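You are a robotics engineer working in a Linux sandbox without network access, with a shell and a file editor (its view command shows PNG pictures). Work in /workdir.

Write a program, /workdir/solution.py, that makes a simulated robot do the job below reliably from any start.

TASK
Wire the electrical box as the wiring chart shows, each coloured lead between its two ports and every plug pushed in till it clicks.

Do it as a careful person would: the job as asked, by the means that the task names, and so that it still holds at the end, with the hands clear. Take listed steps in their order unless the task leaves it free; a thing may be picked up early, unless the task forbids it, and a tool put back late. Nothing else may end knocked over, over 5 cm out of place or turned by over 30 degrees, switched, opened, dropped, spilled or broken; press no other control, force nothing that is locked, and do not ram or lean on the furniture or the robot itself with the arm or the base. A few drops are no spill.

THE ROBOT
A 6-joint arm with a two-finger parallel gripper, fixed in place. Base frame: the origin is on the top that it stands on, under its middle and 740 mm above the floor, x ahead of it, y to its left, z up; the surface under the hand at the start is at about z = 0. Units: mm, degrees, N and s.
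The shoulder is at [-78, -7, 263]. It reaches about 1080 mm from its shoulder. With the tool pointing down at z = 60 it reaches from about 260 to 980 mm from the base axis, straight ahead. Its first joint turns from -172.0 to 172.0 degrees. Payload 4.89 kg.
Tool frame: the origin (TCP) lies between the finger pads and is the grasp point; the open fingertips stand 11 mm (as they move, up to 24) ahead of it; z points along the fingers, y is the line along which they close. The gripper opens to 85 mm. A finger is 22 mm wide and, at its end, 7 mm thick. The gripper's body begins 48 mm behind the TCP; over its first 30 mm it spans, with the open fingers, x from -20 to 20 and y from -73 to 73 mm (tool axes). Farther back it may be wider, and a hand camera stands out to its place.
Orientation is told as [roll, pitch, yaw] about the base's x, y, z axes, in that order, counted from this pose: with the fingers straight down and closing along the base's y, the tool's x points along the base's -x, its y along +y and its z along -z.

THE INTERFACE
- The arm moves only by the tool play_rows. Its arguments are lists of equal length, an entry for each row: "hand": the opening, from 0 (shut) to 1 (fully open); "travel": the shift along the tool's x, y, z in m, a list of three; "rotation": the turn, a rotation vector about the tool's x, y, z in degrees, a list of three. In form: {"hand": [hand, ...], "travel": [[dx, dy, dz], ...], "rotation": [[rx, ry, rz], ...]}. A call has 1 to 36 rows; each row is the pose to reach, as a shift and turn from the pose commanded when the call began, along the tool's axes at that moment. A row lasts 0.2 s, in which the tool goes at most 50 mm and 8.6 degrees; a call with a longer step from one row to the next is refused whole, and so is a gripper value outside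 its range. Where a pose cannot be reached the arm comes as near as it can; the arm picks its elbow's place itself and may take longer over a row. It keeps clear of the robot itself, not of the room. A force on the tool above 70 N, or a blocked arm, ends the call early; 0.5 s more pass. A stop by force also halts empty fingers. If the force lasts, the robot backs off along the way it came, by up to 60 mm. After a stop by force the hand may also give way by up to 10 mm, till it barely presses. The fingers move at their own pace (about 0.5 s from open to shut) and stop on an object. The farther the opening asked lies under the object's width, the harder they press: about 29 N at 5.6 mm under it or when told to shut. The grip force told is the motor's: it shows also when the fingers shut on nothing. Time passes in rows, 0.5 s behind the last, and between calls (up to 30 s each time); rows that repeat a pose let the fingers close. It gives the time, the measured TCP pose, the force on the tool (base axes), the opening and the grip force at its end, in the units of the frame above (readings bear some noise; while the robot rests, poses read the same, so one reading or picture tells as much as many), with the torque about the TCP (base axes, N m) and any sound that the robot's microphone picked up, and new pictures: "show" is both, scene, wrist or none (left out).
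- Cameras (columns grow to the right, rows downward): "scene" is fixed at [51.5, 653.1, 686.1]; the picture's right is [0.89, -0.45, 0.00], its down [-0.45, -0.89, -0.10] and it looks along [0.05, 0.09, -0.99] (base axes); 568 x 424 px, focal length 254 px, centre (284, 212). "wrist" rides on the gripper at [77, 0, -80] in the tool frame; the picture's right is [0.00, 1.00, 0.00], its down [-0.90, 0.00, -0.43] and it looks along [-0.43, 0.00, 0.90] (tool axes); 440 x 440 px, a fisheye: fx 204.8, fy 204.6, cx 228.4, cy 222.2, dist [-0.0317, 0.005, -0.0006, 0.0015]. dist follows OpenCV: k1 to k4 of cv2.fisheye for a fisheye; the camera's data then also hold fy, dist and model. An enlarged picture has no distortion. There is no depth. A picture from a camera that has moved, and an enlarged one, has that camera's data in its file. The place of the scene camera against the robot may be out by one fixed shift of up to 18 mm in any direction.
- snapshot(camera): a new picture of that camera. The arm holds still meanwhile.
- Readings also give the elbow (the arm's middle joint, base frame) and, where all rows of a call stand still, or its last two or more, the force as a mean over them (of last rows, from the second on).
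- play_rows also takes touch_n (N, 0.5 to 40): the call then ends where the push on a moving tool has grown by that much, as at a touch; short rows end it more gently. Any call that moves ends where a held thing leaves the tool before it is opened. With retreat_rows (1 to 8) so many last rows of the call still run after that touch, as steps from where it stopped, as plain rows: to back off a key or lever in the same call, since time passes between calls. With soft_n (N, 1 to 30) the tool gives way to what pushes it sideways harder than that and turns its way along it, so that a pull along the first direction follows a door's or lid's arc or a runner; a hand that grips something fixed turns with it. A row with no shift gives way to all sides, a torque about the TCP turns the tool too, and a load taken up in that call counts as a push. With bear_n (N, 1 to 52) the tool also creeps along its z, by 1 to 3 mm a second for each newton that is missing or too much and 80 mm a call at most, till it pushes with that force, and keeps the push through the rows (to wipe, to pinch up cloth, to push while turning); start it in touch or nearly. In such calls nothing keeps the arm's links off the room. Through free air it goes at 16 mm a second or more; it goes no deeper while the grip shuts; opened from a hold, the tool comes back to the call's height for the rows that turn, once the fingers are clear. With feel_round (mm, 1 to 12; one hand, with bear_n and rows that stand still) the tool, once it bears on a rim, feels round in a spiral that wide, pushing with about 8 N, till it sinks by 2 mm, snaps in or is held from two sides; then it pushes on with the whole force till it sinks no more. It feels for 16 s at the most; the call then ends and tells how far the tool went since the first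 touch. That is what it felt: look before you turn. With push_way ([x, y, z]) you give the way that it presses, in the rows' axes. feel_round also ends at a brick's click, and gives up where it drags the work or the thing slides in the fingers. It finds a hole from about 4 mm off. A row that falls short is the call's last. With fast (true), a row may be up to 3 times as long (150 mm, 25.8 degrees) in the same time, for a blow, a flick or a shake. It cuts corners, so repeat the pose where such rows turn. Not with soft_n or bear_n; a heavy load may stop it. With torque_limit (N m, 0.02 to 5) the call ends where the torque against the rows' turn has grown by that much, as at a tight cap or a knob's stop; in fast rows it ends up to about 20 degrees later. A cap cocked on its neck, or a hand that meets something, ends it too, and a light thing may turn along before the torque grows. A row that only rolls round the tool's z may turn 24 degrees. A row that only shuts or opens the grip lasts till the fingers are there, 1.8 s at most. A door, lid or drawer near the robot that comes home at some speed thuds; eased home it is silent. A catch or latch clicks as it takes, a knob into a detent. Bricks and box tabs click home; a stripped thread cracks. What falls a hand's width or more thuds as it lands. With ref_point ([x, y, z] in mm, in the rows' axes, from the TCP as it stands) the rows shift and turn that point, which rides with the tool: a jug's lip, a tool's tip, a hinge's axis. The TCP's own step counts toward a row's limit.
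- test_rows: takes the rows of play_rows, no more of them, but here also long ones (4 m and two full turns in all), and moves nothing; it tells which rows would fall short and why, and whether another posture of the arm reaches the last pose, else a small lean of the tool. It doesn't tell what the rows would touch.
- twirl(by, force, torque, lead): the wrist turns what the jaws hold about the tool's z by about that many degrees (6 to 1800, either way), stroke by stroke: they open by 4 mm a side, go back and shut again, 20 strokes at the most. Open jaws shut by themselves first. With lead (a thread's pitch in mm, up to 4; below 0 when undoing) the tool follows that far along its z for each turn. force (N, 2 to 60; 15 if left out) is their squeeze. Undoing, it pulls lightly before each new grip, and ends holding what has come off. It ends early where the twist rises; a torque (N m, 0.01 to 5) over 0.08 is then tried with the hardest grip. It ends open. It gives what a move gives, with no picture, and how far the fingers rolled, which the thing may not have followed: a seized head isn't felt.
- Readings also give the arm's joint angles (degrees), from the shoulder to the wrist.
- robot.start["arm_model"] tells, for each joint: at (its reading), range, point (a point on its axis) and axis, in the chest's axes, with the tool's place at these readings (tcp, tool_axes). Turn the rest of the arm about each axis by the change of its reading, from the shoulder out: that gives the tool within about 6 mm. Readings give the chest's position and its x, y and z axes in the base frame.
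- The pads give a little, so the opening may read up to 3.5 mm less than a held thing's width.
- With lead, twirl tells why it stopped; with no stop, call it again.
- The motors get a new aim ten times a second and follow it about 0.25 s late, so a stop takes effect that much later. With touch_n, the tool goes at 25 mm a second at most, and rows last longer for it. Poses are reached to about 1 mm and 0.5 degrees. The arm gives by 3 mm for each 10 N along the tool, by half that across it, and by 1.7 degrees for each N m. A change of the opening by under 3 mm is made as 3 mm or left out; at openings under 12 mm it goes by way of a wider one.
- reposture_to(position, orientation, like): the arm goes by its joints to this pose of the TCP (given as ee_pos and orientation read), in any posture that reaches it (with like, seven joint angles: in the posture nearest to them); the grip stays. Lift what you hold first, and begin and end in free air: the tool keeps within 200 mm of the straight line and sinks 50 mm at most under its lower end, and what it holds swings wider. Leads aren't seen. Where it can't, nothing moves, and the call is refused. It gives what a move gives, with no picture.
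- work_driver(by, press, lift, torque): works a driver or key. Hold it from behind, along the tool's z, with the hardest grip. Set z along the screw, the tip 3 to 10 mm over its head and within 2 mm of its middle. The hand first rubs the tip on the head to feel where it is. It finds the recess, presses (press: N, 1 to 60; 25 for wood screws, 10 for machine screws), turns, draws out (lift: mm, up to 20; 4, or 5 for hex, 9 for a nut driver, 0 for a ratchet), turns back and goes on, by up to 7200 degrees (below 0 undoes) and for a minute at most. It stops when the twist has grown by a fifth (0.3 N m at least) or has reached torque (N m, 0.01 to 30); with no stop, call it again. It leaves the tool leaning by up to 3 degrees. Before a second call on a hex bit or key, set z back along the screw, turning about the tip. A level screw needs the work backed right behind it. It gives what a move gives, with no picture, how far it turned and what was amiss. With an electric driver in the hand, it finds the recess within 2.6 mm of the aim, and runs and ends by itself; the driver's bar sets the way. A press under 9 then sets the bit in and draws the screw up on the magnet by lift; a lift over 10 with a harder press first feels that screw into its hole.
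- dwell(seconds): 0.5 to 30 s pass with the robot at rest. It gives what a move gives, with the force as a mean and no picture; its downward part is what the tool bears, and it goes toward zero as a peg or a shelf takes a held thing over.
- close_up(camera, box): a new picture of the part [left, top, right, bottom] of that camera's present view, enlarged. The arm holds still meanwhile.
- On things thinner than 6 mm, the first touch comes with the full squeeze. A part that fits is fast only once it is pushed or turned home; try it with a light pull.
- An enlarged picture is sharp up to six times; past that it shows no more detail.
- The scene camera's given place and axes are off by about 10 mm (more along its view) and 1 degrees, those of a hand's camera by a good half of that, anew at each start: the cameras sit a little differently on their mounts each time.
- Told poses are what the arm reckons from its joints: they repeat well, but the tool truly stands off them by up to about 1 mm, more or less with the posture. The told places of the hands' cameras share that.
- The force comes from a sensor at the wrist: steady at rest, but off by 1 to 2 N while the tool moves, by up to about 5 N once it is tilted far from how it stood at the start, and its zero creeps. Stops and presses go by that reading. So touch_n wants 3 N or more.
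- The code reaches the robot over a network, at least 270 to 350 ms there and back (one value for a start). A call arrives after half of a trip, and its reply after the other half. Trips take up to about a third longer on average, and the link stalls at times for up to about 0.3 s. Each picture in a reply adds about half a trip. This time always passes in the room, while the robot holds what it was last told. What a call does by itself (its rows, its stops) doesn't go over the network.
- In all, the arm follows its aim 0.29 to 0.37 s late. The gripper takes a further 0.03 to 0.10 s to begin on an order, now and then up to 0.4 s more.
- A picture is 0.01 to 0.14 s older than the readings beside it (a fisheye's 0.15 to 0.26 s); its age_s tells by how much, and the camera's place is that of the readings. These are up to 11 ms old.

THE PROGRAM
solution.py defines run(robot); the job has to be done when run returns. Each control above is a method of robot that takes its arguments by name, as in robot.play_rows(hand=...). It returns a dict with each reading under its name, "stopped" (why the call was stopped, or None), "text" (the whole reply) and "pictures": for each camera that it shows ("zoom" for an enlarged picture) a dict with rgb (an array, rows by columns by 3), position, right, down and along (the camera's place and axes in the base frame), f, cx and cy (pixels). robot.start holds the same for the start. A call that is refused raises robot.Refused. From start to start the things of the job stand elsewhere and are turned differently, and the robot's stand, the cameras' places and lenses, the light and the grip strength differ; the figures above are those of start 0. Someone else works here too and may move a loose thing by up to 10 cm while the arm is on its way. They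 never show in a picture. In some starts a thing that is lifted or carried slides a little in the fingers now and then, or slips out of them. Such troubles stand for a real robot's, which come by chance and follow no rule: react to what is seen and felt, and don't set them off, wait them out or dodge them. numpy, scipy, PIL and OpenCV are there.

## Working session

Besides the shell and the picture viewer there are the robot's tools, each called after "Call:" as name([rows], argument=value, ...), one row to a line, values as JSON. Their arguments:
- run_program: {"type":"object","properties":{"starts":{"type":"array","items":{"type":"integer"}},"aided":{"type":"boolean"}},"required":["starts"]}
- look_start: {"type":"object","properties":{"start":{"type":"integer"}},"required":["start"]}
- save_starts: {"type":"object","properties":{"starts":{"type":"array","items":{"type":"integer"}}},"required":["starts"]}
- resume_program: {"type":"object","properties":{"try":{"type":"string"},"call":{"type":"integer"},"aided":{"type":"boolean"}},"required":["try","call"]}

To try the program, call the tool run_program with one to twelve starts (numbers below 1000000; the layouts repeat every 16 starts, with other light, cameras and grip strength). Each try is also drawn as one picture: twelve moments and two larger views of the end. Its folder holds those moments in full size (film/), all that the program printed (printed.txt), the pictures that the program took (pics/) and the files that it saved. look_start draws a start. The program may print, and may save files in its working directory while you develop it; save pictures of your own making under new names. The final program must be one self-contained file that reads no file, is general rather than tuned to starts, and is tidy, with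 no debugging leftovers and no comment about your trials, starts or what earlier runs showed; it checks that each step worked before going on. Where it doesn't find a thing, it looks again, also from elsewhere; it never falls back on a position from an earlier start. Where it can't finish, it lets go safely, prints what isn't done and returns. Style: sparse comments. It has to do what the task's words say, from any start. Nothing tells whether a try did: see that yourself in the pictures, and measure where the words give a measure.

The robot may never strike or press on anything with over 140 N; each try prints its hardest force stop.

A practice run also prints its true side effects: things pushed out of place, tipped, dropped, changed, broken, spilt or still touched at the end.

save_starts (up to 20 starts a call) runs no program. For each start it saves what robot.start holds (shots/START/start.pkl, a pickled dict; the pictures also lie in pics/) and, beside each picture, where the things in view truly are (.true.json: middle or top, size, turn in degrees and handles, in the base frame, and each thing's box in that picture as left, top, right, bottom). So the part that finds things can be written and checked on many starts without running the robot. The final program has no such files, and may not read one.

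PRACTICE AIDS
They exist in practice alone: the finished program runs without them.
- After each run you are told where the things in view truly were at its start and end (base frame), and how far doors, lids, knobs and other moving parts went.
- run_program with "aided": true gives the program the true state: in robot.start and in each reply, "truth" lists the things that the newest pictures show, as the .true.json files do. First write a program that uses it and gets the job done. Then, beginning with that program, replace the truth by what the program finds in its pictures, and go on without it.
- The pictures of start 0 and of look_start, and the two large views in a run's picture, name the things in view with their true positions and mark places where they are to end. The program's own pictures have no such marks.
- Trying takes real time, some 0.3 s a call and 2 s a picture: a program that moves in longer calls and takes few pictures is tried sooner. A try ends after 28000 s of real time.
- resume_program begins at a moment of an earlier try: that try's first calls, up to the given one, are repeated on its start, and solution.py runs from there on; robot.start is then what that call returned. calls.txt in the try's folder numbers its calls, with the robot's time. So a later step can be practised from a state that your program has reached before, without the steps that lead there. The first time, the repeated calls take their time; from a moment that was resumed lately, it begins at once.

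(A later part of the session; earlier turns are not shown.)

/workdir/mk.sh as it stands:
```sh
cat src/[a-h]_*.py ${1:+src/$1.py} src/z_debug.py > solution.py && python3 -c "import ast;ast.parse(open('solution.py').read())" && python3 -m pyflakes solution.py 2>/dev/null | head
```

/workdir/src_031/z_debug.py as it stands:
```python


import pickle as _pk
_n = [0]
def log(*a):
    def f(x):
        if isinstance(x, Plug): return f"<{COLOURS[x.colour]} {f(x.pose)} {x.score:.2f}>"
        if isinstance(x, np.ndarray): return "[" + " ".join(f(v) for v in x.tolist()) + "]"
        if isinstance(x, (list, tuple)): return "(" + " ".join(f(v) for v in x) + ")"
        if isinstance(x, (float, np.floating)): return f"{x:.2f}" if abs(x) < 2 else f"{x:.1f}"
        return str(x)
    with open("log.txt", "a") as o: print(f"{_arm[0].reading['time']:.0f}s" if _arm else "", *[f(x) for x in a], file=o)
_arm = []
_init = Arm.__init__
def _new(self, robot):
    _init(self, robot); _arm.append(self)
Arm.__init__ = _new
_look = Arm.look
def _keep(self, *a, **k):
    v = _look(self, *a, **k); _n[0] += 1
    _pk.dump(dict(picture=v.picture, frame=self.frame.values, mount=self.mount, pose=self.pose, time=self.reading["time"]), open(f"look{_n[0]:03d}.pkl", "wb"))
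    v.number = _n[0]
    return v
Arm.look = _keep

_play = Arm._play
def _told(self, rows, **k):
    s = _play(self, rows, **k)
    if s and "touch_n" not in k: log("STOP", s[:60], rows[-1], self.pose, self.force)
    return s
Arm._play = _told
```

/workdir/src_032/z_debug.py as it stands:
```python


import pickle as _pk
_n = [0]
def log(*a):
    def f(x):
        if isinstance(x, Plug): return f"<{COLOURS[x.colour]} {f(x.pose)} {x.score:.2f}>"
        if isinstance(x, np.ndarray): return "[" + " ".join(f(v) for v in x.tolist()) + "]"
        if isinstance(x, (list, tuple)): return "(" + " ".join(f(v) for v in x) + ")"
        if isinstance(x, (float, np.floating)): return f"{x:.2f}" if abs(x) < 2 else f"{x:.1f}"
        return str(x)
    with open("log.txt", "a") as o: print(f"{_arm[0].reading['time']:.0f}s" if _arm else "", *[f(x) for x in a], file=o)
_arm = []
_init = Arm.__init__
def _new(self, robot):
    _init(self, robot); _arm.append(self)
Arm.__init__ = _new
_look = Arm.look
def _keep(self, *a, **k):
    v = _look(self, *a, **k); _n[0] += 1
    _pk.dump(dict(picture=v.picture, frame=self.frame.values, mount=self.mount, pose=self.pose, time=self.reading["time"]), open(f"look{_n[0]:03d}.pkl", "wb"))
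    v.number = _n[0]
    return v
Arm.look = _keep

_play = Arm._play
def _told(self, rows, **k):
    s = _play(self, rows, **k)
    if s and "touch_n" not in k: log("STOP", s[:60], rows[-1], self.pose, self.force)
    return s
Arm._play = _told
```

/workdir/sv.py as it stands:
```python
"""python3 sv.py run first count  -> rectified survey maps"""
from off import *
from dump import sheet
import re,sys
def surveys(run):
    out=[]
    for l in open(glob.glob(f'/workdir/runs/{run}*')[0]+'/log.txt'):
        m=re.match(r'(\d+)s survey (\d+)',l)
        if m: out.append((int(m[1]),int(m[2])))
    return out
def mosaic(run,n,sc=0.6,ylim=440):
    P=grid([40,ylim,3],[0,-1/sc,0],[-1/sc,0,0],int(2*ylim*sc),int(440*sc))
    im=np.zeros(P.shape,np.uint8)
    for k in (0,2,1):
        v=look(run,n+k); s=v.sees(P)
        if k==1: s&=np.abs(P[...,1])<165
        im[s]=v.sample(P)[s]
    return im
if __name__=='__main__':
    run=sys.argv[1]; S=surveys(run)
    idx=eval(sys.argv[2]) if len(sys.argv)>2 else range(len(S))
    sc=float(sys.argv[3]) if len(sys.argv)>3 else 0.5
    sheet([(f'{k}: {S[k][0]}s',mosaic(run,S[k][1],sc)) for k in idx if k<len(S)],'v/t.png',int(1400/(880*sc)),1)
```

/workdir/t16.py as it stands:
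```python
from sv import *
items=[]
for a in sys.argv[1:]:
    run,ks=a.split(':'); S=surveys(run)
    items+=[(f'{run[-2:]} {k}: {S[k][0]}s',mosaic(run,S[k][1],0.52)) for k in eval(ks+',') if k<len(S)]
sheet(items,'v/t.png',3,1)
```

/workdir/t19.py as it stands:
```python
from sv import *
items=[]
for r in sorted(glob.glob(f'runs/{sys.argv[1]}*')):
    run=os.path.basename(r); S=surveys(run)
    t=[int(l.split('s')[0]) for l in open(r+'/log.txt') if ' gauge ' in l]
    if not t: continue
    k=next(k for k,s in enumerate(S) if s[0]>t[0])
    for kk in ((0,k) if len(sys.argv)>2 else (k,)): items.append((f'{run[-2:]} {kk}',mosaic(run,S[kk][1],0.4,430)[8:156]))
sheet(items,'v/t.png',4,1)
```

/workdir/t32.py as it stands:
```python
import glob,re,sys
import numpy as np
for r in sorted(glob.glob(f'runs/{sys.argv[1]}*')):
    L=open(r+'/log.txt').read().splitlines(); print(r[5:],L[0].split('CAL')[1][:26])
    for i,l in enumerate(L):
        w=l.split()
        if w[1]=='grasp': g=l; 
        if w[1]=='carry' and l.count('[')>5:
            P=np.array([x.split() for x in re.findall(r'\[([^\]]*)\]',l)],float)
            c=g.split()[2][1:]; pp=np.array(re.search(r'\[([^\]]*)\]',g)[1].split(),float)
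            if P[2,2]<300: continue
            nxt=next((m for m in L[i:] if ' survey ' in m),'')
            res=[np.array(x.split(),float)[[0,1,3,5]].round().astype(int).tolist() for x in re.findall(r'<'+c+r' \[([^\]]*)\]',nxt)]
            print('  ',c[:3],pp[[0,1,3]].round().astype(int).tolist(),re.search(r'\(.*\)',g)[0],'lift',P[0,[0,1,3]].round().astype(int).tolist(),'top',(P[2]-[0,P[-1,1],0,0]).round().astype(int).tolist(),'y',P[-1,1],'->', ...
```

Call:
run_program(starts=[96,97,98,99,100,101,102,103])

```text
start 96: the program ran to its end; ended at 426 s after 244 calls; force stops 0; side effects: none; picture: runs/034_start96/film.png
truly, at the start (base frame, mm): green lead middle [96.0, 807.0, 3.0]; green plug middle [192.0, 818.0, 7.0], turned -82.0 degrees; green plug middle [199.0, 766.0, 7.0], turned -82.0 degrees; red lead middle [-41.0, 712.0, 3.0]; red plug middle [39.0, 783.0, 7.0], turned -62.0 degrees; red plug middle [63.0, 737.0, 7.0], turned -62.0 degrees; orange lead middle [72.0, 682.0, 3.0]; orange plug middle [174.0, 715.0, 7.0], turned -86.0 degrees; orange plug middle [178.0, 663.0, 7.0], turned -86.0 degrees; yellow lead middle [83.0, 548.0, 3.0]; yellow plug middle [189.0, 553.0, 7.0], turned -102.0 degrees; yellow plug middle [179.0, 502.0, 7.0], turned -102.0 degrees; blue lead middle [32.0, 446.0, 3.0]; blue plug middle [139.0, 457.0, 7.0], turned -98.0 degrees; blue plug middle [131.0, 406.0, 7.0], turned -98.0 degrees; white lead middle [-32.0, 356.0, 3.0]
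truly, at the end (base frame, mm): green lead middle [31.0, 462.0, 18.0]; green plug middle [209.0, 440.0, 40.0], turned -90.0 degrees; green plug middle [-144.0, 449.0, -14.0], turned 120.0 degrees; red lead middle [53.0, 680.0, 40.0]; red plug middle [209.0, 696.0, 40.0], turned -90.0 degrees; red plug middle [-55.0, 748.0, 7.0], turned -160.0 degrees; orange lead middle [52.0, 524.0, 37.0]; orange plug middle [209.0, 504.0, 40.0], turned -90.0 degrees; orange plug middle [-74.0, 605.0, 7.0], turned -132.0 degrees; yellow lead middle [61.0, 757.0, 15.0]; yellow plug middle [209.0, 760.0, 40.0], turned -90.0 degrees; yellow plug middle [-8.0, 632.0, 11.0], turned 167.0 degrees; blue lead middle [64.0, 575.0, 31.0]; blue plug middle [209.0, 568.0, 40.0], turned -90.0 degrees; blue plug middle [-14.0, 682.0, 8.0], turned -157.0 degrees; white lead middle [50.0, 638.0, 39.0]
Not done: red in COMP, orange in ALARM, yellow in PUMP, green in VALVE, blue in FAN, white in FLOW

start 97: the program ran to its end; ended at 479 s after 257 calls; force stops 0; side effects: none; picture: runs/034_start97/film.png
truly, at the start (base frame, mm): green lead middle [350.0, -298.0, 3.0]; green plug middle [299.0, -204.0, 7.0], turned 15.0 degrees; green plug middle [349.0, -191.0, 7.0], turned 15.0 degrees; red lead middle [502.0, -349.0, 3.0]; red plug middle [419.0, -281.0, 7.0], turned 37.0 degrees; red plug middle [461.0, -250.0, 7.0], turned 37.0 degrees; orange lead middle [583.0, -235.0, 3.0]; orange plug middle [559.0, -131.0, 7.0], turned -1.0 degrees; orange plug middle [611.0, -132.0, 7.0], turned -1.0 degrees; yellow lead middle [711.0, -193.0, 3.0]; yellow plug middle [728.0, -128.0, 7.0], turned 15.0 degrees; yellow plug middle [778.0, -115.0, 7.0], turned 15.0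 degrees; blue lead middle [769.0, -300.0, 3.0]; blue plug middle [738.0, -197.0, 7.0], turned 3.0 degrees; blue plug middle [790.0, -194.0, 7.0], turned 3.0 degrees; white lead middle [879.0, -341.0, 3.0]
truly, at the end (base frame, mm): green lead middle [711.0, -233.0, 11.0]; green plug middle [760.0, -91.0, 40.0], turned 0.0 degrees; green plug middle [784.0, -356.0, 7.0], turned -123.0 degrees; red lead middle [597.0, -198.0, 24.0]; red plug middle [629.0, -343.0, 7.0], turned 180.0 degrees; red plug middle [504.0, -91.0, 40.0], turned 1.0 degrees; orange lead middle [687.0, -219.0, 25.0]; orange plug middle [775.0, -304.0, 9.0], turned 164.0 degrees; orange plug middle [696.0, -91.0, 40.0], turned 0.0 degrees; yellow lead middle [396.0, -215.0, 18.0]; yellow plug middle [461.0, -308.0, 7.0], turned 8.0 degrees; yellow plug middle [440.0, -91.0, 40.0], turned 0.0 degrees; blue lead middle [628.0, -228.0, 23.0]; blue plug middle [712.0, -331.0, 9.0], turned 129.0 degrees; blue plug middle [632.0, -91.0, 40.0], turned 0.0 degrees; white lead middle [569.0, -248.0, 26.0]
Not done: red in COMP, orange in ALARM, yellow in PUMP, green in VALVE, blue in FAN, white in FLOW

start 98: the program ran to its end; ended at 462 s after 262 calls; force stops 0; side effects: none; picture: runs/034_start98/film.png
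truly, at the start (base frame, mm): green lead middle [941.0, -114.0, 3.0]; green plug middle [997.0, -206.0, 7.0], turned -163.0 degrees; green plug middle [947.0, -221.0, 7.0], turned -163.0 degrees; red lead middle [839.0, -72.0, 3.0]; red plug middle [896.0, -162.0, 7.0], turned -162.0 degrees; red plug middle [847.0, -178.0, 7.0], turned -162.0 degrees; orange lead middle [745.0, -70.0, 3.0]; orange plug middle [791.0, -167.0, 7.0], turned -168.0 degrees; orange plug middle [740.0, -177.0, 7.0], turned -168.0 degrees; yellow lead middle [567.0, -74.0, 3.0]; yellow plug middle [593.0, -178.0, 7.0], turned 180.0 degrees; yellow plug middle [541.0, -178.0, 7.0], turned 180.0 degrees; blue lead middle [321.0, -71.0, 3.0]; blue plug middle [354.0, -173.0, 7.0], turned -176.0 degrees; blue plug middle [302.0, -177.0, 7.0], turned -176.0 degrees; white lead middle [233.0, -126.0, 3.0]
truly, at the end (base frame, mm): green lead middle [511.0, -71.0, 19.0]; green plug middle [440.0, -209.0, 40.0], turned 180.0 degrees; green plug middle [529.0, 91.0, 8.0], turned -2.0 degrees; red lead middle [693.0, -31.0, 18.0]; red plug middle [696.0, -209.0, 40.0], turned -180.0 degrees; red plug middle [661.0, 142.0, -10.0], turned 0.0 degrees; orange lead middle [479.0, -107.0, 10.0]; orange plug middle [504.0, -209.0, 40.0], turned -180.0 degrees; orange plug middle [537.0, -15.0, 7.0], turned -26.0 degrees; yellow lead middle [734.0, -73.0, 45.0]; yellow plug middle [760.0, -209.0, 40.0], turned -180.0 degrees; yellow plug middle [770.0, 46.0, 7.0], turned 147.0 degrees; blue lead middle [576.0, -52.0, 38.0]; blue plug middle [568.0, -209.0, 40.0], turned 180.0 degrees; blue plug middle [656.0, 67.0, 7.0], turned 126.0 degrees; white lead middle [613.0, -100.0, 9.0]
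Not done: red in COMP, orange in ALARM, yellow in PUMP, green in VALVE, blue in FAN, white in FLOW

start 99: the program ran to its end; ended at 506 s after 311 calls; force stops 0; side effects: none; picture: runs/034_start99/film.png
truly, at the start (base frame, mm): green lead middle [913.0, -106.0, 3.0]; green plug middle [872.0, -206.0, 7.0], turned 144.0 degrees; green plug middle [830.0, -175.0, 7.0], turned 144.0 degrees; red lead middle [831.0, 21.0, 3.0]; red plug middle [811.0, -84.0, 7.0], turned 155.0 degrees; red plug middle [764.0, -62.0, 7.0], turned 155.0 degrees; orange lead middle [716.0, -39.0, 3.0]; orange plug middle [738.0, -144.0, 7.0], turned 178.0 degrees; orange plug middle [686.0, -142.0, 7.0], turned 178.0 degrees; yellow lead middle [565.0, -8.0, 3.0]; yellow plug middle [587.0, -113.0, 7.0], turned 178.0 degrees; yellow plug middle [535.0, -111.0, 7.0], turned 178.0 degrees; blue lead middle [310.0, -76.0, 3.0]; blue plug middle [392.0, -146.0, 7.0], turned -145.0 degrees; blue plug middle [349.0, -176.0, 7.0], turned -145.0 degrees; white lead middle [188.0, -131.0, 3.0]
truly, at the end (base frame, mm): green lead middle [510.0, -74.0, 17.0]; green plug middle [440.0, -209.0, 40.0], turned 180.0 degrees; green plug middle [510.0, 83.0, 7.0], turned 8.0 degrees; red lead middle [713.0, -35.0, 12.0]; red plug middle [696.0, -209.0, 40.0], turned 180.0 degrees; red plug middle [701.0, 143.0, -4.0], turned 0.0 degrees; orange lead middle [508.0, -50.0, 23.0]; orange plug middle [504.0, -209.0, 40.0], turned -180.0 degrees; orange plug middle [583.0, 81.0, 9.0], turned 136.0 degrees; yellow lead middle [761.0, -54.0, 38.0]; yellow plug middle [760.0, -209.0, 40.0], turned 180.0 degrees; yellow plug middle [838.0, 64.0, 7.0], turned 125.0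 degrees; blue lead middle [566.0, -63.0, 26.0]; blue plug middle [568.0, -209.0, 40.0], turned 180.0 degrees; blue plug middle [642.0, 55.0, 9.0], turned 112.0 degrees; white lead middle [620.0, -48.0, 30.0]
Not done: red in COMP, orange in ALARM, yellow in PUMP, green in VALVE, blue in FAN, white in FLOW

start 100: the program ran to its end; ended at 537 s after 334 calls; force stops 1, the hardest at 70 N; side effects: none; picture: runs/034_start100/film.png
truly, at the start (base frame, mm): green lead middle [364.0, 85.0, 4.0]; green plug middle [306.0, 177.0, 7.0], turned 16.0 degrees; green plug middle [356.0, 191.0, 7.0], turned 16.0 degrees; red lead middle [401.0, 11.0, 3.0]; red plug middle [369.0, 113.0, 7.0], turned 3.0 degrees; red plug middle [421.0, 116.0, 7.0], turned 3.0 degrees; orange lead middle [535.0, -19.0, 3.0]; orange plug middle [496.0, 80.0, 7.0], turned 7.0 degrees; orange plug middle [548.0, 87.0, 7.0], turned 7.0 degrees; yellow lead middle [843.0, 15.0, 3.0]; blue lead middle [781.0, -85.0, 3.0]; blue plug middle [797.0, 22.0, 7.0], turned -22.0 degrees; blue plug middle [845.0, 2.0, 7.0], turned -22.0 degrees; white lead middle [989.0, 60.0, 3.0]; white plug middle [990.0, 167.0, 7.0], turned 13.0 degrees
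truly, at the end (base frame, mm): green lead middle [787.0, -20.0, 19.0]; green plug middle [810.0, 159.0, 40.0], turned 0.0 degrees; green plug middle [778.0, -197.0, -14.0], turned 169.0 degrees; red lead middle [559.0, 3.0, 38.0]; red plug middle [637.0, -116.0, 7.0], turned 52.0 degrees; red plug middle [554.0, 159.0, 40.0], turned 0.0 degrees; orange lead middle [724.0, 17.0, 43.0]; orange plug middle [771.0, -102.0, 7.0], turned 42.0 degrees; orange plug middle [746.0, 159.0, 40.0], turned 0.0 degrees; yellow lead middle [499.0, 9.0, 39.0]; yellow plug middle [586.0, -97.0, 7.0], turned 55.0 degrees; yellow plug middle [490.0, 159.0, 40.0], turned 0.0 degrees; blue lead middle [687.0, 3.0, 38.0]; blue plug middle [760.0, -122.0, 7.0], turned 43.0 degrees; blue plug middle [682.0, 159.0, 40.0], turned 0.0 degrees; white lead middle [616.0, 2.0, 12.0]
Not done: red in COMP, orange in ALARM, yellow in PUMP, green in VALVE, blue in FAN, white in FLOW

start 101: the program ran to its end; ended at 441 s after 234 calls; force stops 0; side effects: none; picture: runs/034_start101/film.png
truly, at the start (base frame, mm): green lead middle [978.0, -83.0, 3.0]; green plug middle [1014.0, -184.0, 7.0], turned -175.0 degrees; green plug middle [962.0, -189.0, 7.0], turned -175.0 degrees; red lead middle [776.0, -67.0, 3.0]; red plug middle [810.0, -143.0, 7.0], turned -145.0 degrees; red plug middle [767.0, -173.0, 7.0], turned -145.0 degrees; orange lead middle [723.0, 7.0, 3.0]; orange plug middle [760.0, -93.0, 7.0], turned -173.0 degrees; orange plug middle [709.0, -99.0, 7.0], turned -173.0 degrees; yellow lead middle [571.0, 2.0, 3.0]; yellow plug middle [649.0, -71.0, 7.0], turned -147.0 degrees; yellow plug middle [605.0, -99.0, 7.0], turned -147.0 degrees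; blue lead middle [427.0, 21.0, 3.0]; blue plug middle [477.0, -65.0, 7.0], turned -170.0 degrees; blue plug middle [428.0, -94.0, 7.0], turned -170.0 degrees; white lead middle [408.0, 20.0, 6.0]
truly, at the end (base frame, mm): green lead middle [477.0, -55.0, 12.0]; green plug middle [586.0, 43.0, 7.0], turned -73.0 degrees; green plug middle [490.0, -209.0, 40.0], turned 180.0 degrees; red lead middle [817.0, -86.0, 11.0]; red plug middle [746.0, -209.0, 40.0], turned 180.0 degrees; red plug middle [836.0, 60.0, 7.0], turned 26.0 degrees; orange lead middle [532.0, -32.0, 12.0]; orange plug middle [554.0, -209.0, 40.0], turned -180.0 degrees; orange plug middle [491.0, 143.0, -3.0], turned 2.0 degrees; yellow lead middle [815.0, -52.0, 46.0]; yellow plug middle [810.0, -209.0, 40.0], turned 180.0 degrees; yellow plug middle [878.0, 79.0, 9.0], turned 132.0 degrees; blue lead middle [619.0, -52.0, 37.0]; blue plug middle [618.0, -209.0, 40.0], turned 180.0 degrees; blue plug middle [692.0, 73.0, 7.0], turned 128.0 degrees; white lead middle [687.0, -51.0, 37.0]
Not done: red in COMP, orange in ALARM, yellow in PUMP, green in VALVE, blue in FAN, white in FLOW

start 102: the program ran to its end; ended at 663 s after 408 calls; force stops 0; side effects: none; picture: runs/034_start102/film.png
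truly, at the start (base frame, mm): green lead middle [309.0, 60.0, 3.0]; green plug middle [318.0, 167.0, 7.0], turned -19.0 degrees; green plug middle [367.0, 150.0, 7.0], turned -19.0 degrees; red lead middle [494.0, -37.0, 3.0]; red plug middle [425.0, 46.0, 7.0], turned 26.0 degrees; red plug middle [472.0, 68.0, 7.0], turned 26.0 degrees; orange lead middle [582.0, 17.0, 3.0]; orange plug middle [592.0, 123.0, 7.0], turned -19.0 degrees; orange plug middle [641.0, 106.0, 7.0], turned -19.0 degrees; yellow lead middle [741.0, -22.0, 3.0]; yellow plug middle [704.0, 78.0, 7.0], turned 6.0 degrees; yellow plug middle [755.0, 84.0, 7.0], turned 6.0 degrees; blue lead middle [889.0, -39.0, 3.0]; blue plug middle [825.0, 47.0, 7.0], turned 23.0 degrees; blue plug middle [873.0, 67.0, 7.0], turned 23.0 degrees; white lead middle [888.0, 58.0, 4.0]
truly, at the end (base frame, mm): green lead middle [811.0, 10.0, 15.0]; green plug middle [810.0, 159.0, 40.0], turned -180.0 degrees; green plug middle [692.0, -29.0, 7.0], turned -116.0 degrees; red lead middle [564.0, 0.0, 39.0]; red plug middle [623.0, -138.0, 7.0], turned 35.0 degrees; red plug middle [554.0, 159.0, 40.0], turned 0.0 degrees; orange lead middle [727.0, 23.0, 40.0]; orange plug middle [798.0, -76.0, 7.0], turned 47.0 degrees; orange plug middle [746.0, 159.0, 40.0], turned 0.0 degrees; yellow lead middle [490.0, 14.0, 25.0]; yellow plug middle [578.0, -93.0, 12.0], turned 58.0 degrees; yellow plug middle [490.0, 159.0, 40.0], turned 0.0 degrees; blue lead middle [666.0, 18.0, 30.0]; blue plug middle [727.0, -102.0, 9.0], turned 53.0 degrees; blue plug middle [682.0, 159.0, 40.0], turned 0.0 degrees; white lead middle [622.0, -22.0, 18.0]
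Not done: red in COMP, orange in ALARM, yellow in PUMP, green in VALVE, blue in FAN, white in FLOW

start 103: the program ran to its end; ended at 611 s after 343 calls; force stops 0; side effects: none; picture: runs/034_start103/film.png
truly, at the start (base frame, mm): green lead middle [-71.0, 869.0, 3.0]; green plug middle [21.0, 925.0, 7.0], turned -73.0 degrees; green plug middle [36.0, 875.0, 7.0], turned -73.0 degrees; red lead middle [84.0, 722.0, 11.0]; red plug middle [188.0, 712.0, 7.0], turned -108.0 degrees; red plug middle [172.0, 663.0, 7.0], turned -108.0 degrees; orange lead middle [0.0, 746.0, 3.0]; orange plug middle [107.0, 749.0, 7.0], turned -103.0 degrees; orange plug middle [96.0, 698.0, 7.0], turned -103.0 degrees; yellow lead middle [50.0, 474.0, 3.0]; yellow plug middle [128.0, 547.0, 7.0], turned -61.0 degrees; yellow plug middle [154.0, 501.0, 7.0], turned -61.0 degrees; blue lead middle [-52.0, 400.0, 3.0]; blue plug middle [27.0, 473.0, 7.0], turned -61.0 degrees; blue plug middle [52.0, 428.0, 7.0], turned -61.0 degrees; white lead middle [-4.0, 322.0, 3.0]
truly, at the end (base frame, mm): green lead middle [109.0, 539.0, 27.0]; green plug middle [209.0, 440.0, 40.0], turned -90.0 degrees; green plug middle [-30.0, 570.0, 11.0], turned 102.0 degrees; red lead middle [74.0, 679.0, 13.0]; red plug middle [-13.0, 796.0, 7.0], turned 25.0 degrees; red plug middle [209.0, 696.0, 40.0], turned -90.0 degrees; orange lead middle [53.0, 512.0, 41.0]; orange plug middle [209.0, 504.0, 41.0], turned -90.0 degrees; orange plug middle [-62.0, 590.0, 7.0], turned -146.0 degrees; yellow lead middle [102.0, 680.0, 15.0]; yellow plug middle [-36.0, 699.0, 7.0], turned 66.0 degrees; yellow plug middle [209.0, 760.0, 40.0], turned -90.0 degrees;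 blue lead middle [46.0, 594.0, 18.0]; blue plug middle [209.0, 568.0, 40.0], turned -90.0 degrees; blue plug middle [-98.0, 675.0, 7.0], turned -128.0 degrees; white lead middle [78.0, 588.0, 14.0]
Not done: red in COMP, orange in ALARM, yellow in PUMP, green in VALVE, blue in FAN, white in FLOW
```

```bash
cd /workdir && sh mk.sh && python3 rep.py 034; for r in runs/034*; do echo $r $(grep CURL $r/log.txt | awk '{print $3":"$4}' | uniq); done; python3 t19.py 034; grep -h "STOP" runs/034*/log.txt
```

```text
034_start100 |0b=3|1o=4|2r=1|3y=0|4w~|5w=2|6g nocarry STOPF|7g nocarry|8g=5 FAIL
034_start101 |0o=4|1r=1|2y=0|3w=2|4b=3|5g=5 FAIL
034_start102 |0r=1|1y=0|2o=4|3w=2|4b=3|5g~|6g~|7g~|8g~|9g~|10g~|11g=5 FAIL
034_start103 |0y=0|1b=3|2o=4|3r nograsp|4g=5|5r nograsp|6r SLID NOTIN~|7w=2|8r~|9r=1 FAIL
034_start96 |0y=0|1b=3|2o=4|3r=1|4w=2|5g=5 FAIL
034_start97 |0r=1|1y=0|2o=4|3b=3|4g=5|5w=2 FAIL
034_start98 |0o=4|1y=0|2b=3|3g=5|4r=1|5w~|6w=2 FAIL
034_start99 |0o=4|1r=1|2y=0|3g=5|4b~|5b=3|6w~|7w=2 FAIL
runs/034_start100 blue:-1.00 orange:-1.00 red:-1.00 yellow:-1.00 white:-1.00 green:1.00
runs/034_start101 orange:-1.00 red:-1.00 yellow:-1.00 white:-1.00 blue:-1.00 green:1.00
runs/034_start102 red:-1.00 yellow:-1.00 orange:-1.00 white:-1.00 blue:-1.00 green:-1.00
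runs/034_start103 yellow:1.00 blue:-1.00 orange:-1.00 green:-1.00 red:-1.00 white:-1.00 red:-1.00
runs/034_start96 yellow:-1.00 blue:-1.00 orange:-1.00 red:-1.00 white:-1.00 green:1.00
runs/034_start97 red:-1.00 yellow:-1.00 orange:-1.00 blue:-1.00 green:1.00 white:-1.00
runs/034_start98 orange:-1.00 yellow:-1.00 blue:-1.00 green:-1.00 red:-1.00 white:-1.00
runs/034_start99 orange:-1.00 red:-1.00 yellow:-1.00 green:-1.00 blue:-1.00 white:-1.00
413s STOP stopped in row 6: the force on the tool passed its limit at  [19.8 302.3 32.0 12.8 -14.9 -19.6] [21.8 300.9 33.3 13.2 -15.1 -5.1] [-0.80 1.50 0.20]
```

View /workdir/v/t.png

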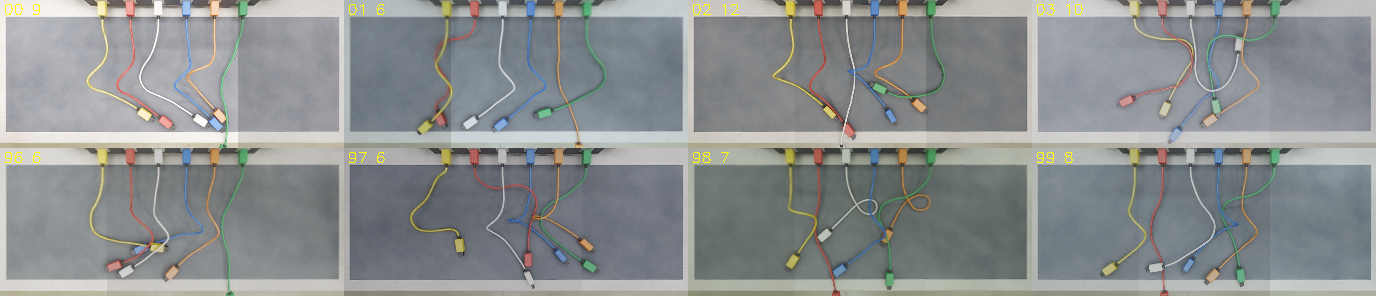

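```bash
cd /workdir && python3 t32.py 034 | grep -E "start|gre"; sed -n 1,200p runs/034_start100/log.txt | grep -n -E "next <green|grasp|carry|TROUBLE|STOP|width|survey" | tail -32
```

```text
034_start100  [649.5 169.3 0.02 90.0] [
   gre [2, 344, 13] (0 35 0) lift [-90, 289, 13] top [-235, -162, 390, -45] y -160.0 -> []
034_start101  [649.1 -219.5 1.14 -89.9]
   gre [-35, 312, 6] (0 35 0) lift [-90, 254, 4] top [-222, 130, 390, 0] y -160.0 -> [[-260, 90, 106]]
034_start102  [649.3 168.8 0.64 90.0] [
   gre [-24, 285, -19] (0 15 0) lift [-90, 333, -19] top [-235, -122, 390, -45] y -160.0 -> [[-106, 6, -43], [-272, -35, -122]]
   gre [-210, -286, -59] (0 41 0) lift [-156, -267, -59] top [-226, -149, 390, -25] y -160.0 -> [[-200, 112, 65]]
034_start103  [219.5 600.2 0.54 0.06] [
   gre [-203, 323, 17] (0 35 0) lift [-157, 272, 17] top [-222, 130, 390, 0] y -160.0 -> [[-280, 84, 122]]
034_start96  [219.7 600.6 0.78 0.01] [
   gre [-32, 217, 8] (0 29 0) lift [-90, 217, 8] top [-222, 130, 390, 0] y -160.0 -> []
034_start97  [599.5 -80.4 0.45 90.1] [
   gre [-127, 300, 14] (180 -41 0) lift [-90, 100, 6] top [-235, -162, 360, -45] y -160.0 -> [[-273, -20, -122]]
034_start98  [598.6 -219.6 0.83 -90.1]
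   gre [-19, 396, 18] (0 41 0) lift [-90, 345, 18] top [-222, 130, 390, 0] y -160.0 -> [[-284, 86, 122]]
034_start99  [599.9 -218.9 0.38 -89.9]
   gre [-17, 276, -36] (0 35 0) lift [-90, 164, -25] top [-222, 130, 390, 0] y -160.0 -> [[-296, 70, -172]]
35:177s grasp <red [-57.9 228.7 7.3 1.90 1.40 -0.22] 0.51> 0.07 (0 35 0) -1.50 1.50 [0.00 0.00 45.0]
37:183s width 18.0 [0.24 0.12 0.02 0.13 0.10 -0.33] [1.53 1.36 -0.47]
39:183s carry [-90.0 280.4 280.0 1.93] [-90.0 280.4 390.0 1.93] [-222.0 -34.0 390.0 -0.00] [-222.0 -34.0 320.0 -0.00] [-155.0 116.0 230.0 15.0] [-118.0 176.0 165.0 25.0] [-100.0 121.0 70.0 10.0] [-44.0 96.0 47.5 0.00]
45:228s survey 33 <red [-281.9 16.6 7.0 -124.3 0.00 0.00] 1.00> <orange [-275.5 -146.5 7.0 -149.1 0.00 0.00] 1.04> <yellow [-53.4 -206.8 7.0 6.9 0.00 0.00] 1.03> <yellow [-59.1 -155.3 7.0 7.3 0.00 0.00] 1.01> <green [17.0 293.8 7.0 13.1 0.00 0.00] 1.10> <green [2.8 343.8 7.0 13.8 0.00 0.00] 1.09> <blue [-281.5 -110.6 7.0 -129.5 0.00 0.00] 0.98> <white [-19.7 -290.4 7.0 13.1 0.00 0.00] 0.94> <white [-7.8 -340.5 7.0 13.0 0.00 0.00] 0.85>
49:238s grasp <yellow [-53.4 -206.8 7.7 7.2 1.65 -0.16] 0.53> 0.07 (0 35 0) -1.50 1.50 [0.00 0.00 45.0]
51:244s width 18.0 [-0.29 -0.44 0.62 -0.19 0.10 0.16] [1.63 1.60 -0.20]
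53:244s carry [-90.0 -155.3 280.0 7.2] [-90.0 -155.3 390.0 7.2] [-222.0 30.0 390.0 -0.00] [-222.0 30.0 320.0 -0.00] [-155.0 180.0 230.0 15.0] [-118.0 240.0 165.0 25.0] [-100.0 185.0 70.0 10.0] [-44.0 160.0 47.5 0.00]
59:289s survey 41 <red [-283.5 17.6 7.0 -131.8 0.00 0.00] 1.00> <orange [-267.1 -117.8 7.0 -138.0 0.00 0.00] 1.01> <yellow [-261.4 70.9 7.0 -105.0 0.00 0.00] 0.99> <green [16.7 293.7 7.0 12.6 0.00 0.00] 1.12> <green [2.4 343.4 7.0 13.0 0.00 0.00] 1.09> <blue [-287.2 -107.0 7.0 -136.4 0.00 0.00] 1.00> <white [-19.8 -291.3 7.0 13.7 0.00 0.00] 0.92> <white [-7.8 -341.1 7.0 13.0 0.00 0.00] 0.85>
63:300s grasp <white [-6.9 -341.3 6.7 13.6 0.32 -0.92] 0.34> 2.8 (0 0 -10) 0 1.50 [0.00 0.00 45.0]
65:306s width 19.2 [-0.06 -0.75 0.81 0.06 0.10 0.30] [0.08 0.31 1.66]
66:306s carry [-38.2 -316.7 45.0 13.5] [-120.0 -260.0 45.0 13.4] [-110.0 -260.0 40.0 13.4] [-110.0 -260.0 30.0 13.4]
68:326s survey 48 <red [-283.4 17.9 7.0 -131.8 0.00 0.00] 0.99> <orange [-266.9 -117.2 7.0 -137.9 0.00 0.00] 1.00> <yellow [-261.4 71.1 7.0 -105.5 0.00 0.00] 0.99> <green [2.3 343.7 7.0 12.4 0.00 0.00] 1.09> <green [16.7 293.9 7.0 12.6 0.00 0.00] 1.09> <blue [-287.0 -106.6 7.0 -136.5 0.00 0.00] 1.00> <white [-98.7 -277.5 7.0 -18.9 0.00 0.00] 1.06> <white [-107.8 -248.0 7.0 20.8 0.00 0.00] 0.95>
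72:338s grasp <white [-98.5 -277.6 7.0 -19.1 1.31 -0.21] 0.52> 2.9 (0 35 0) -1.50 5.2 [0.00 0.00 45.0]
74:343s width 18.0 [0.08 -0.79 1.52 -0.11 0.20 0.00] [2.3 2.8 1.74]
76:343s carry [-90.0 -248.0 280.0 -19.0] [-90.0 -248.0 390.0 -19.0] [-222.0 -98.0 390.0 -0.00] [-222.0 -98.0 320.0 -0.00] [-155.0 52.0 230.0 15.0] [-118.0 112.0 165.0 25.0] [-100.0 57.0 70.0 10.0] [-44.0 32.0 47.5 0.00]
82:388s survey 56 <red [-282.3 16.6 7.0 -127.6 0.00 0.00] 0.98> <orange [-266.7 -117.6 7.0 -138.0 0.00 0.00] 1.00> <yellow [-261.7 69.9 7.0 -119.0 0.00 0.00] 0.92> <green [2.9 343.5 7.0 12.5 0.00 0.00] 1.09> <green [17.5 293.8 7.0 13.1 0.00 0.00] 1.09> <blue [-286.7 -106.9 7.0 -136.3 0.00 0.00] 0.93> <white [-278.2 -69.2 7.0 -122.2 0.00 0.00] 1.11>
84:388s next <green [17.5 293.8 7.0 13.1 0.00 0.00] 1.09> 5
86:401s grasp <green [17.0 293.5 6.9 12.6 1.87 0.50] 0.54> 3.9 (0 -15 -20) 0 1.50 [0.00 0.00 45.0]
88:407s width 19.5 [0.49 0.48 0.32 0.04 0.12 0.42] [-0.99 0.09 2.0]
89:407s TROUBLE there is no way to carry the plug
90:413s STOP stopped in row 6: the force on the tool passed its limit at  [19.8 302.3 32.0 12.8 -14.9 -19.6] [21.8 300.9 33.3 13.2 -15.1 -5.1] [-0.80 1.50 0.20]
91:430s survey 63 <red [-282.5 16.6 7.0 -127.4 0.00 0.00] 0.99> <orange [-266.6 -117.6 7.0 -137.7 0.00 0.00] 1.01> <yellow [-261.8 70.0 7.0 -119.2 0.00 0.00] 0.92> <green [2.6 343.7 7.0 13.4 0.00 0.00] 1.09> <green [17.4 299.2 7.0 18.1 0.00 0.00] 1.10> <blue [-286.8 -106.9 7.0 -136.7 0.00 0.00] 0.94> <white [-278.2 -69.0 7.0 -122.2 0.00 0.00] 1.10>
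93:430s next <green [17.4 299.2 7.0 18.1 0.00 0.00] 1.10> 5
95:443s grasp <green [17.9 298.7 6.9 17.4 1.68 -0.41] 0.54> 4.0 (0 -15 -10) 13 1.50 [0.00 0.00 45.0]
97:449s width 18.9 [-0.28 -0.29 0.30 0.02 -0.14 -0.14] [-0.61 -0.06 0.59]
98:449s TROUBLE there is no way to carry the plug
99:470s survey 70 <red [-282.5 16.3 7.0 -127.6 0.00 0.00] 0.98> <orange [-266.8 -117.8 7.0 -138.0 0.00 0.00] 1.00> <yellow [-261.9 69.6 7.0 -119.0 0.00 0.00] 0.91> <green [2.4 343.3 7.0 13.1 0.00 0.00] 1.09> <green [22.9 289.1 7.0 13.6 0.00 0.00] 1.05> <blue [-286.9 -107.2 7.0 -136.8 0.00 0.00] 0.93> <white [-278.3 -69.3 7.0 -122.3 0.00 0.00] 1.10>
101:470s next <green [2.4 343.3 7.0 13.1 0.00 0.00] 1.09> 5
103:481s grasp <green [2.5 343.6 6.7 13.3 0.58 0.48] 0.51> 0.08 (0 35 0) -1.50 1.50 [0.00 0.00 45.0]
105:487s width 18.0 [-0.61 -0.39 -0.58 0.03 -0.10 0.00] [1.72 2.2 -0.73]
107:487s carry [-90.0 289.1 280.0 13.4] [-90.0 289.1 390.0 13.4] [-235.2 -321.8 390.0 -45.0] [-235.2 -321.8 320.0 -45.0] [-155.0 -140.0 230.0 -30.0] [-118.0 -80.0 165.0 -11.0] [-100.0 -135.0 70.0 1.00] [-44.0 -160.0 47.5 0.00]
114:536s survey 78 <red [-282.6 16.6 7.0 -127.7 0.00 0.00] 0.98> <orange [-266.8 -117.4 7.0 -138.1 0.00 0.00] 0.98> <yellow [-262.6 69.8 7.0 -125.6 0.00 0.00] 0.87> <blue [-286.9 -106.9 7.0 -136.3 0.00 0.00] 0.88> <white [-278.3 -69.0 7.0 -122.3 0.00 0.00] 1.11>
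```

```bash
cd /workdir && cat fake.py; python3 rep.py 032; grep -E "survey|costs|TROUBLE|TUG" runs/032_start85/log.txt | tail -14 | cut -c1-250; python3 t16.py 032_start85:6,9,12 032_start81:6,9,12,15,18,21
```

```text
from off import *
class R:
    class Refused(Exception): pass
    def __init__(s,k): s.start=pickle.load(open(f'/workdir/shots/{k}/start.pkl','rb'))
def fake(run,k):
    d=pickle.load(open(f'/workdir/runs/{run}/look012.pkl','rb'))
    a=Arm(R(k)); a.frame=Frame(*d['frame']); a.mount=d['mount']; a.solids=list(FURNITURE); return a
032_start80 |0y=0|1b=3|2o=4|3r=1|4w=2|5g=5|6r=6|7g=9|10TUGw|11w=10|12o=11|13b=7|14y=8 OK
032_start81 |0b=3|1r moved|2o=4|3w=2|4r NOTIN~|5r=1|6y=0|7g moved|8g moved|9g moved|10g~|11g=5|12y=8|13r=6|14w=10|15g moved|16g=9|17o noclose|18o moved|20o moved nohold|24b=7|26o moved|28o moved nohold nohold|36o moved nohold nohold nohold FAIL
032_start82 |0o=4|1r=1|2y nocarry|3g~|4g=5|5w~|6w=2|7y=0|8b~|9b=3|10b=7|11g=9|12o=11|13y=8|14w=10|15r=6 OK
032_start83 |0o=4|1r=1|2y=0|3g=5|4w~|5w=2|6b~|7b=3|8y=8|9g=9|10b=7|11w~|12r=6|13w=10|14o=11 OK
032_start84 |0b=3|1o=4|2w=2|3r=1|4g=5|5y=0 PROUD1|6g=9|7y=8|9r covered|11r covered|13r covered|16TUGr|17r~|18r~|19r~|20r=6|21w=10|22o=11|23b=7 OK
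032_start85 |0o=4|1r=1|2y=0|3w=2|4b=3|5g=5|6b=7|7w=10|8y~|9y=8|10o=11|11r~|12r~|13r=6 nohold nohold nohold nohold nohold nohold nohold nohold nohold nohold nohold nohold FAIL
032_start86 |0y=0|1o=4|2r=1|3w=2|4b=3|5g~|6g=5|7g=9|8b=7|9w~|10w NOTIN~|11w NOTIN~|12w~|15TUGw|16w~|17w~|18w~|19w NOTIN~|20w STOPF~|21w~|22w~|23r STOPL slip|24r=6|25o=11|26y=8 PROUD2 PROUD5 FAIL
032_start87 |0y=0|1r=1|2w=2|3b=3|4o=4|5g=5|6g=9|7b=7|8w=10|9r=6|10o=11|11y=8 OK
032_start88 |0r=1|1y=0|2b=3|3g=5|4w=2|5o~|6o=4|9TUGo|10o=11|11y=8|12r=6|13g=9|16TUGw nohold nohold|25TUGb|26b=7|27w~|28w~|29w=10 OK
032_start93 |0o=4|1b=3|2g=5|3r=1|4y=0|5w~|6w=2|7y=8|8r=6|9w=10|10g NOTIN~|11b=7|12o=11|13g noclose|14g~|15g~|16g noclose|17g~|18g=9 OK
032_start94 |0r=1|1g=5|2y=0|3b=3|4o=4|5w~|6w=2|7w=10|8o=11|9y=8|11b covered|14TUGb|15b=7|16r=6|17g=9 OK
032_start95 |0o=4|1r=1|2y=0|3b=3|4g STOPR STOPR~|5g=5|6w~|7w=2|8w=10|9g=9|10b=7|11r=6|12y=8|13o=11 OK
983s TROUBLE no part of the cord can be taken
991s survey 255
991s costs ((green 39.5 0 tug))
999s survey 260
999s costs ((green 39.5 0 tug))
1004s survey 263
1004s TROUBLE no part of the cord can be taken
1012s survey 268
1012s costs ((green 42.9 0 tug))
1020s survey 273
1020s costs ((green 42.9 0 tug))
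1024s survey 276
1024s TROUBLE no part of the cord can be taken
1038s survey 283
```

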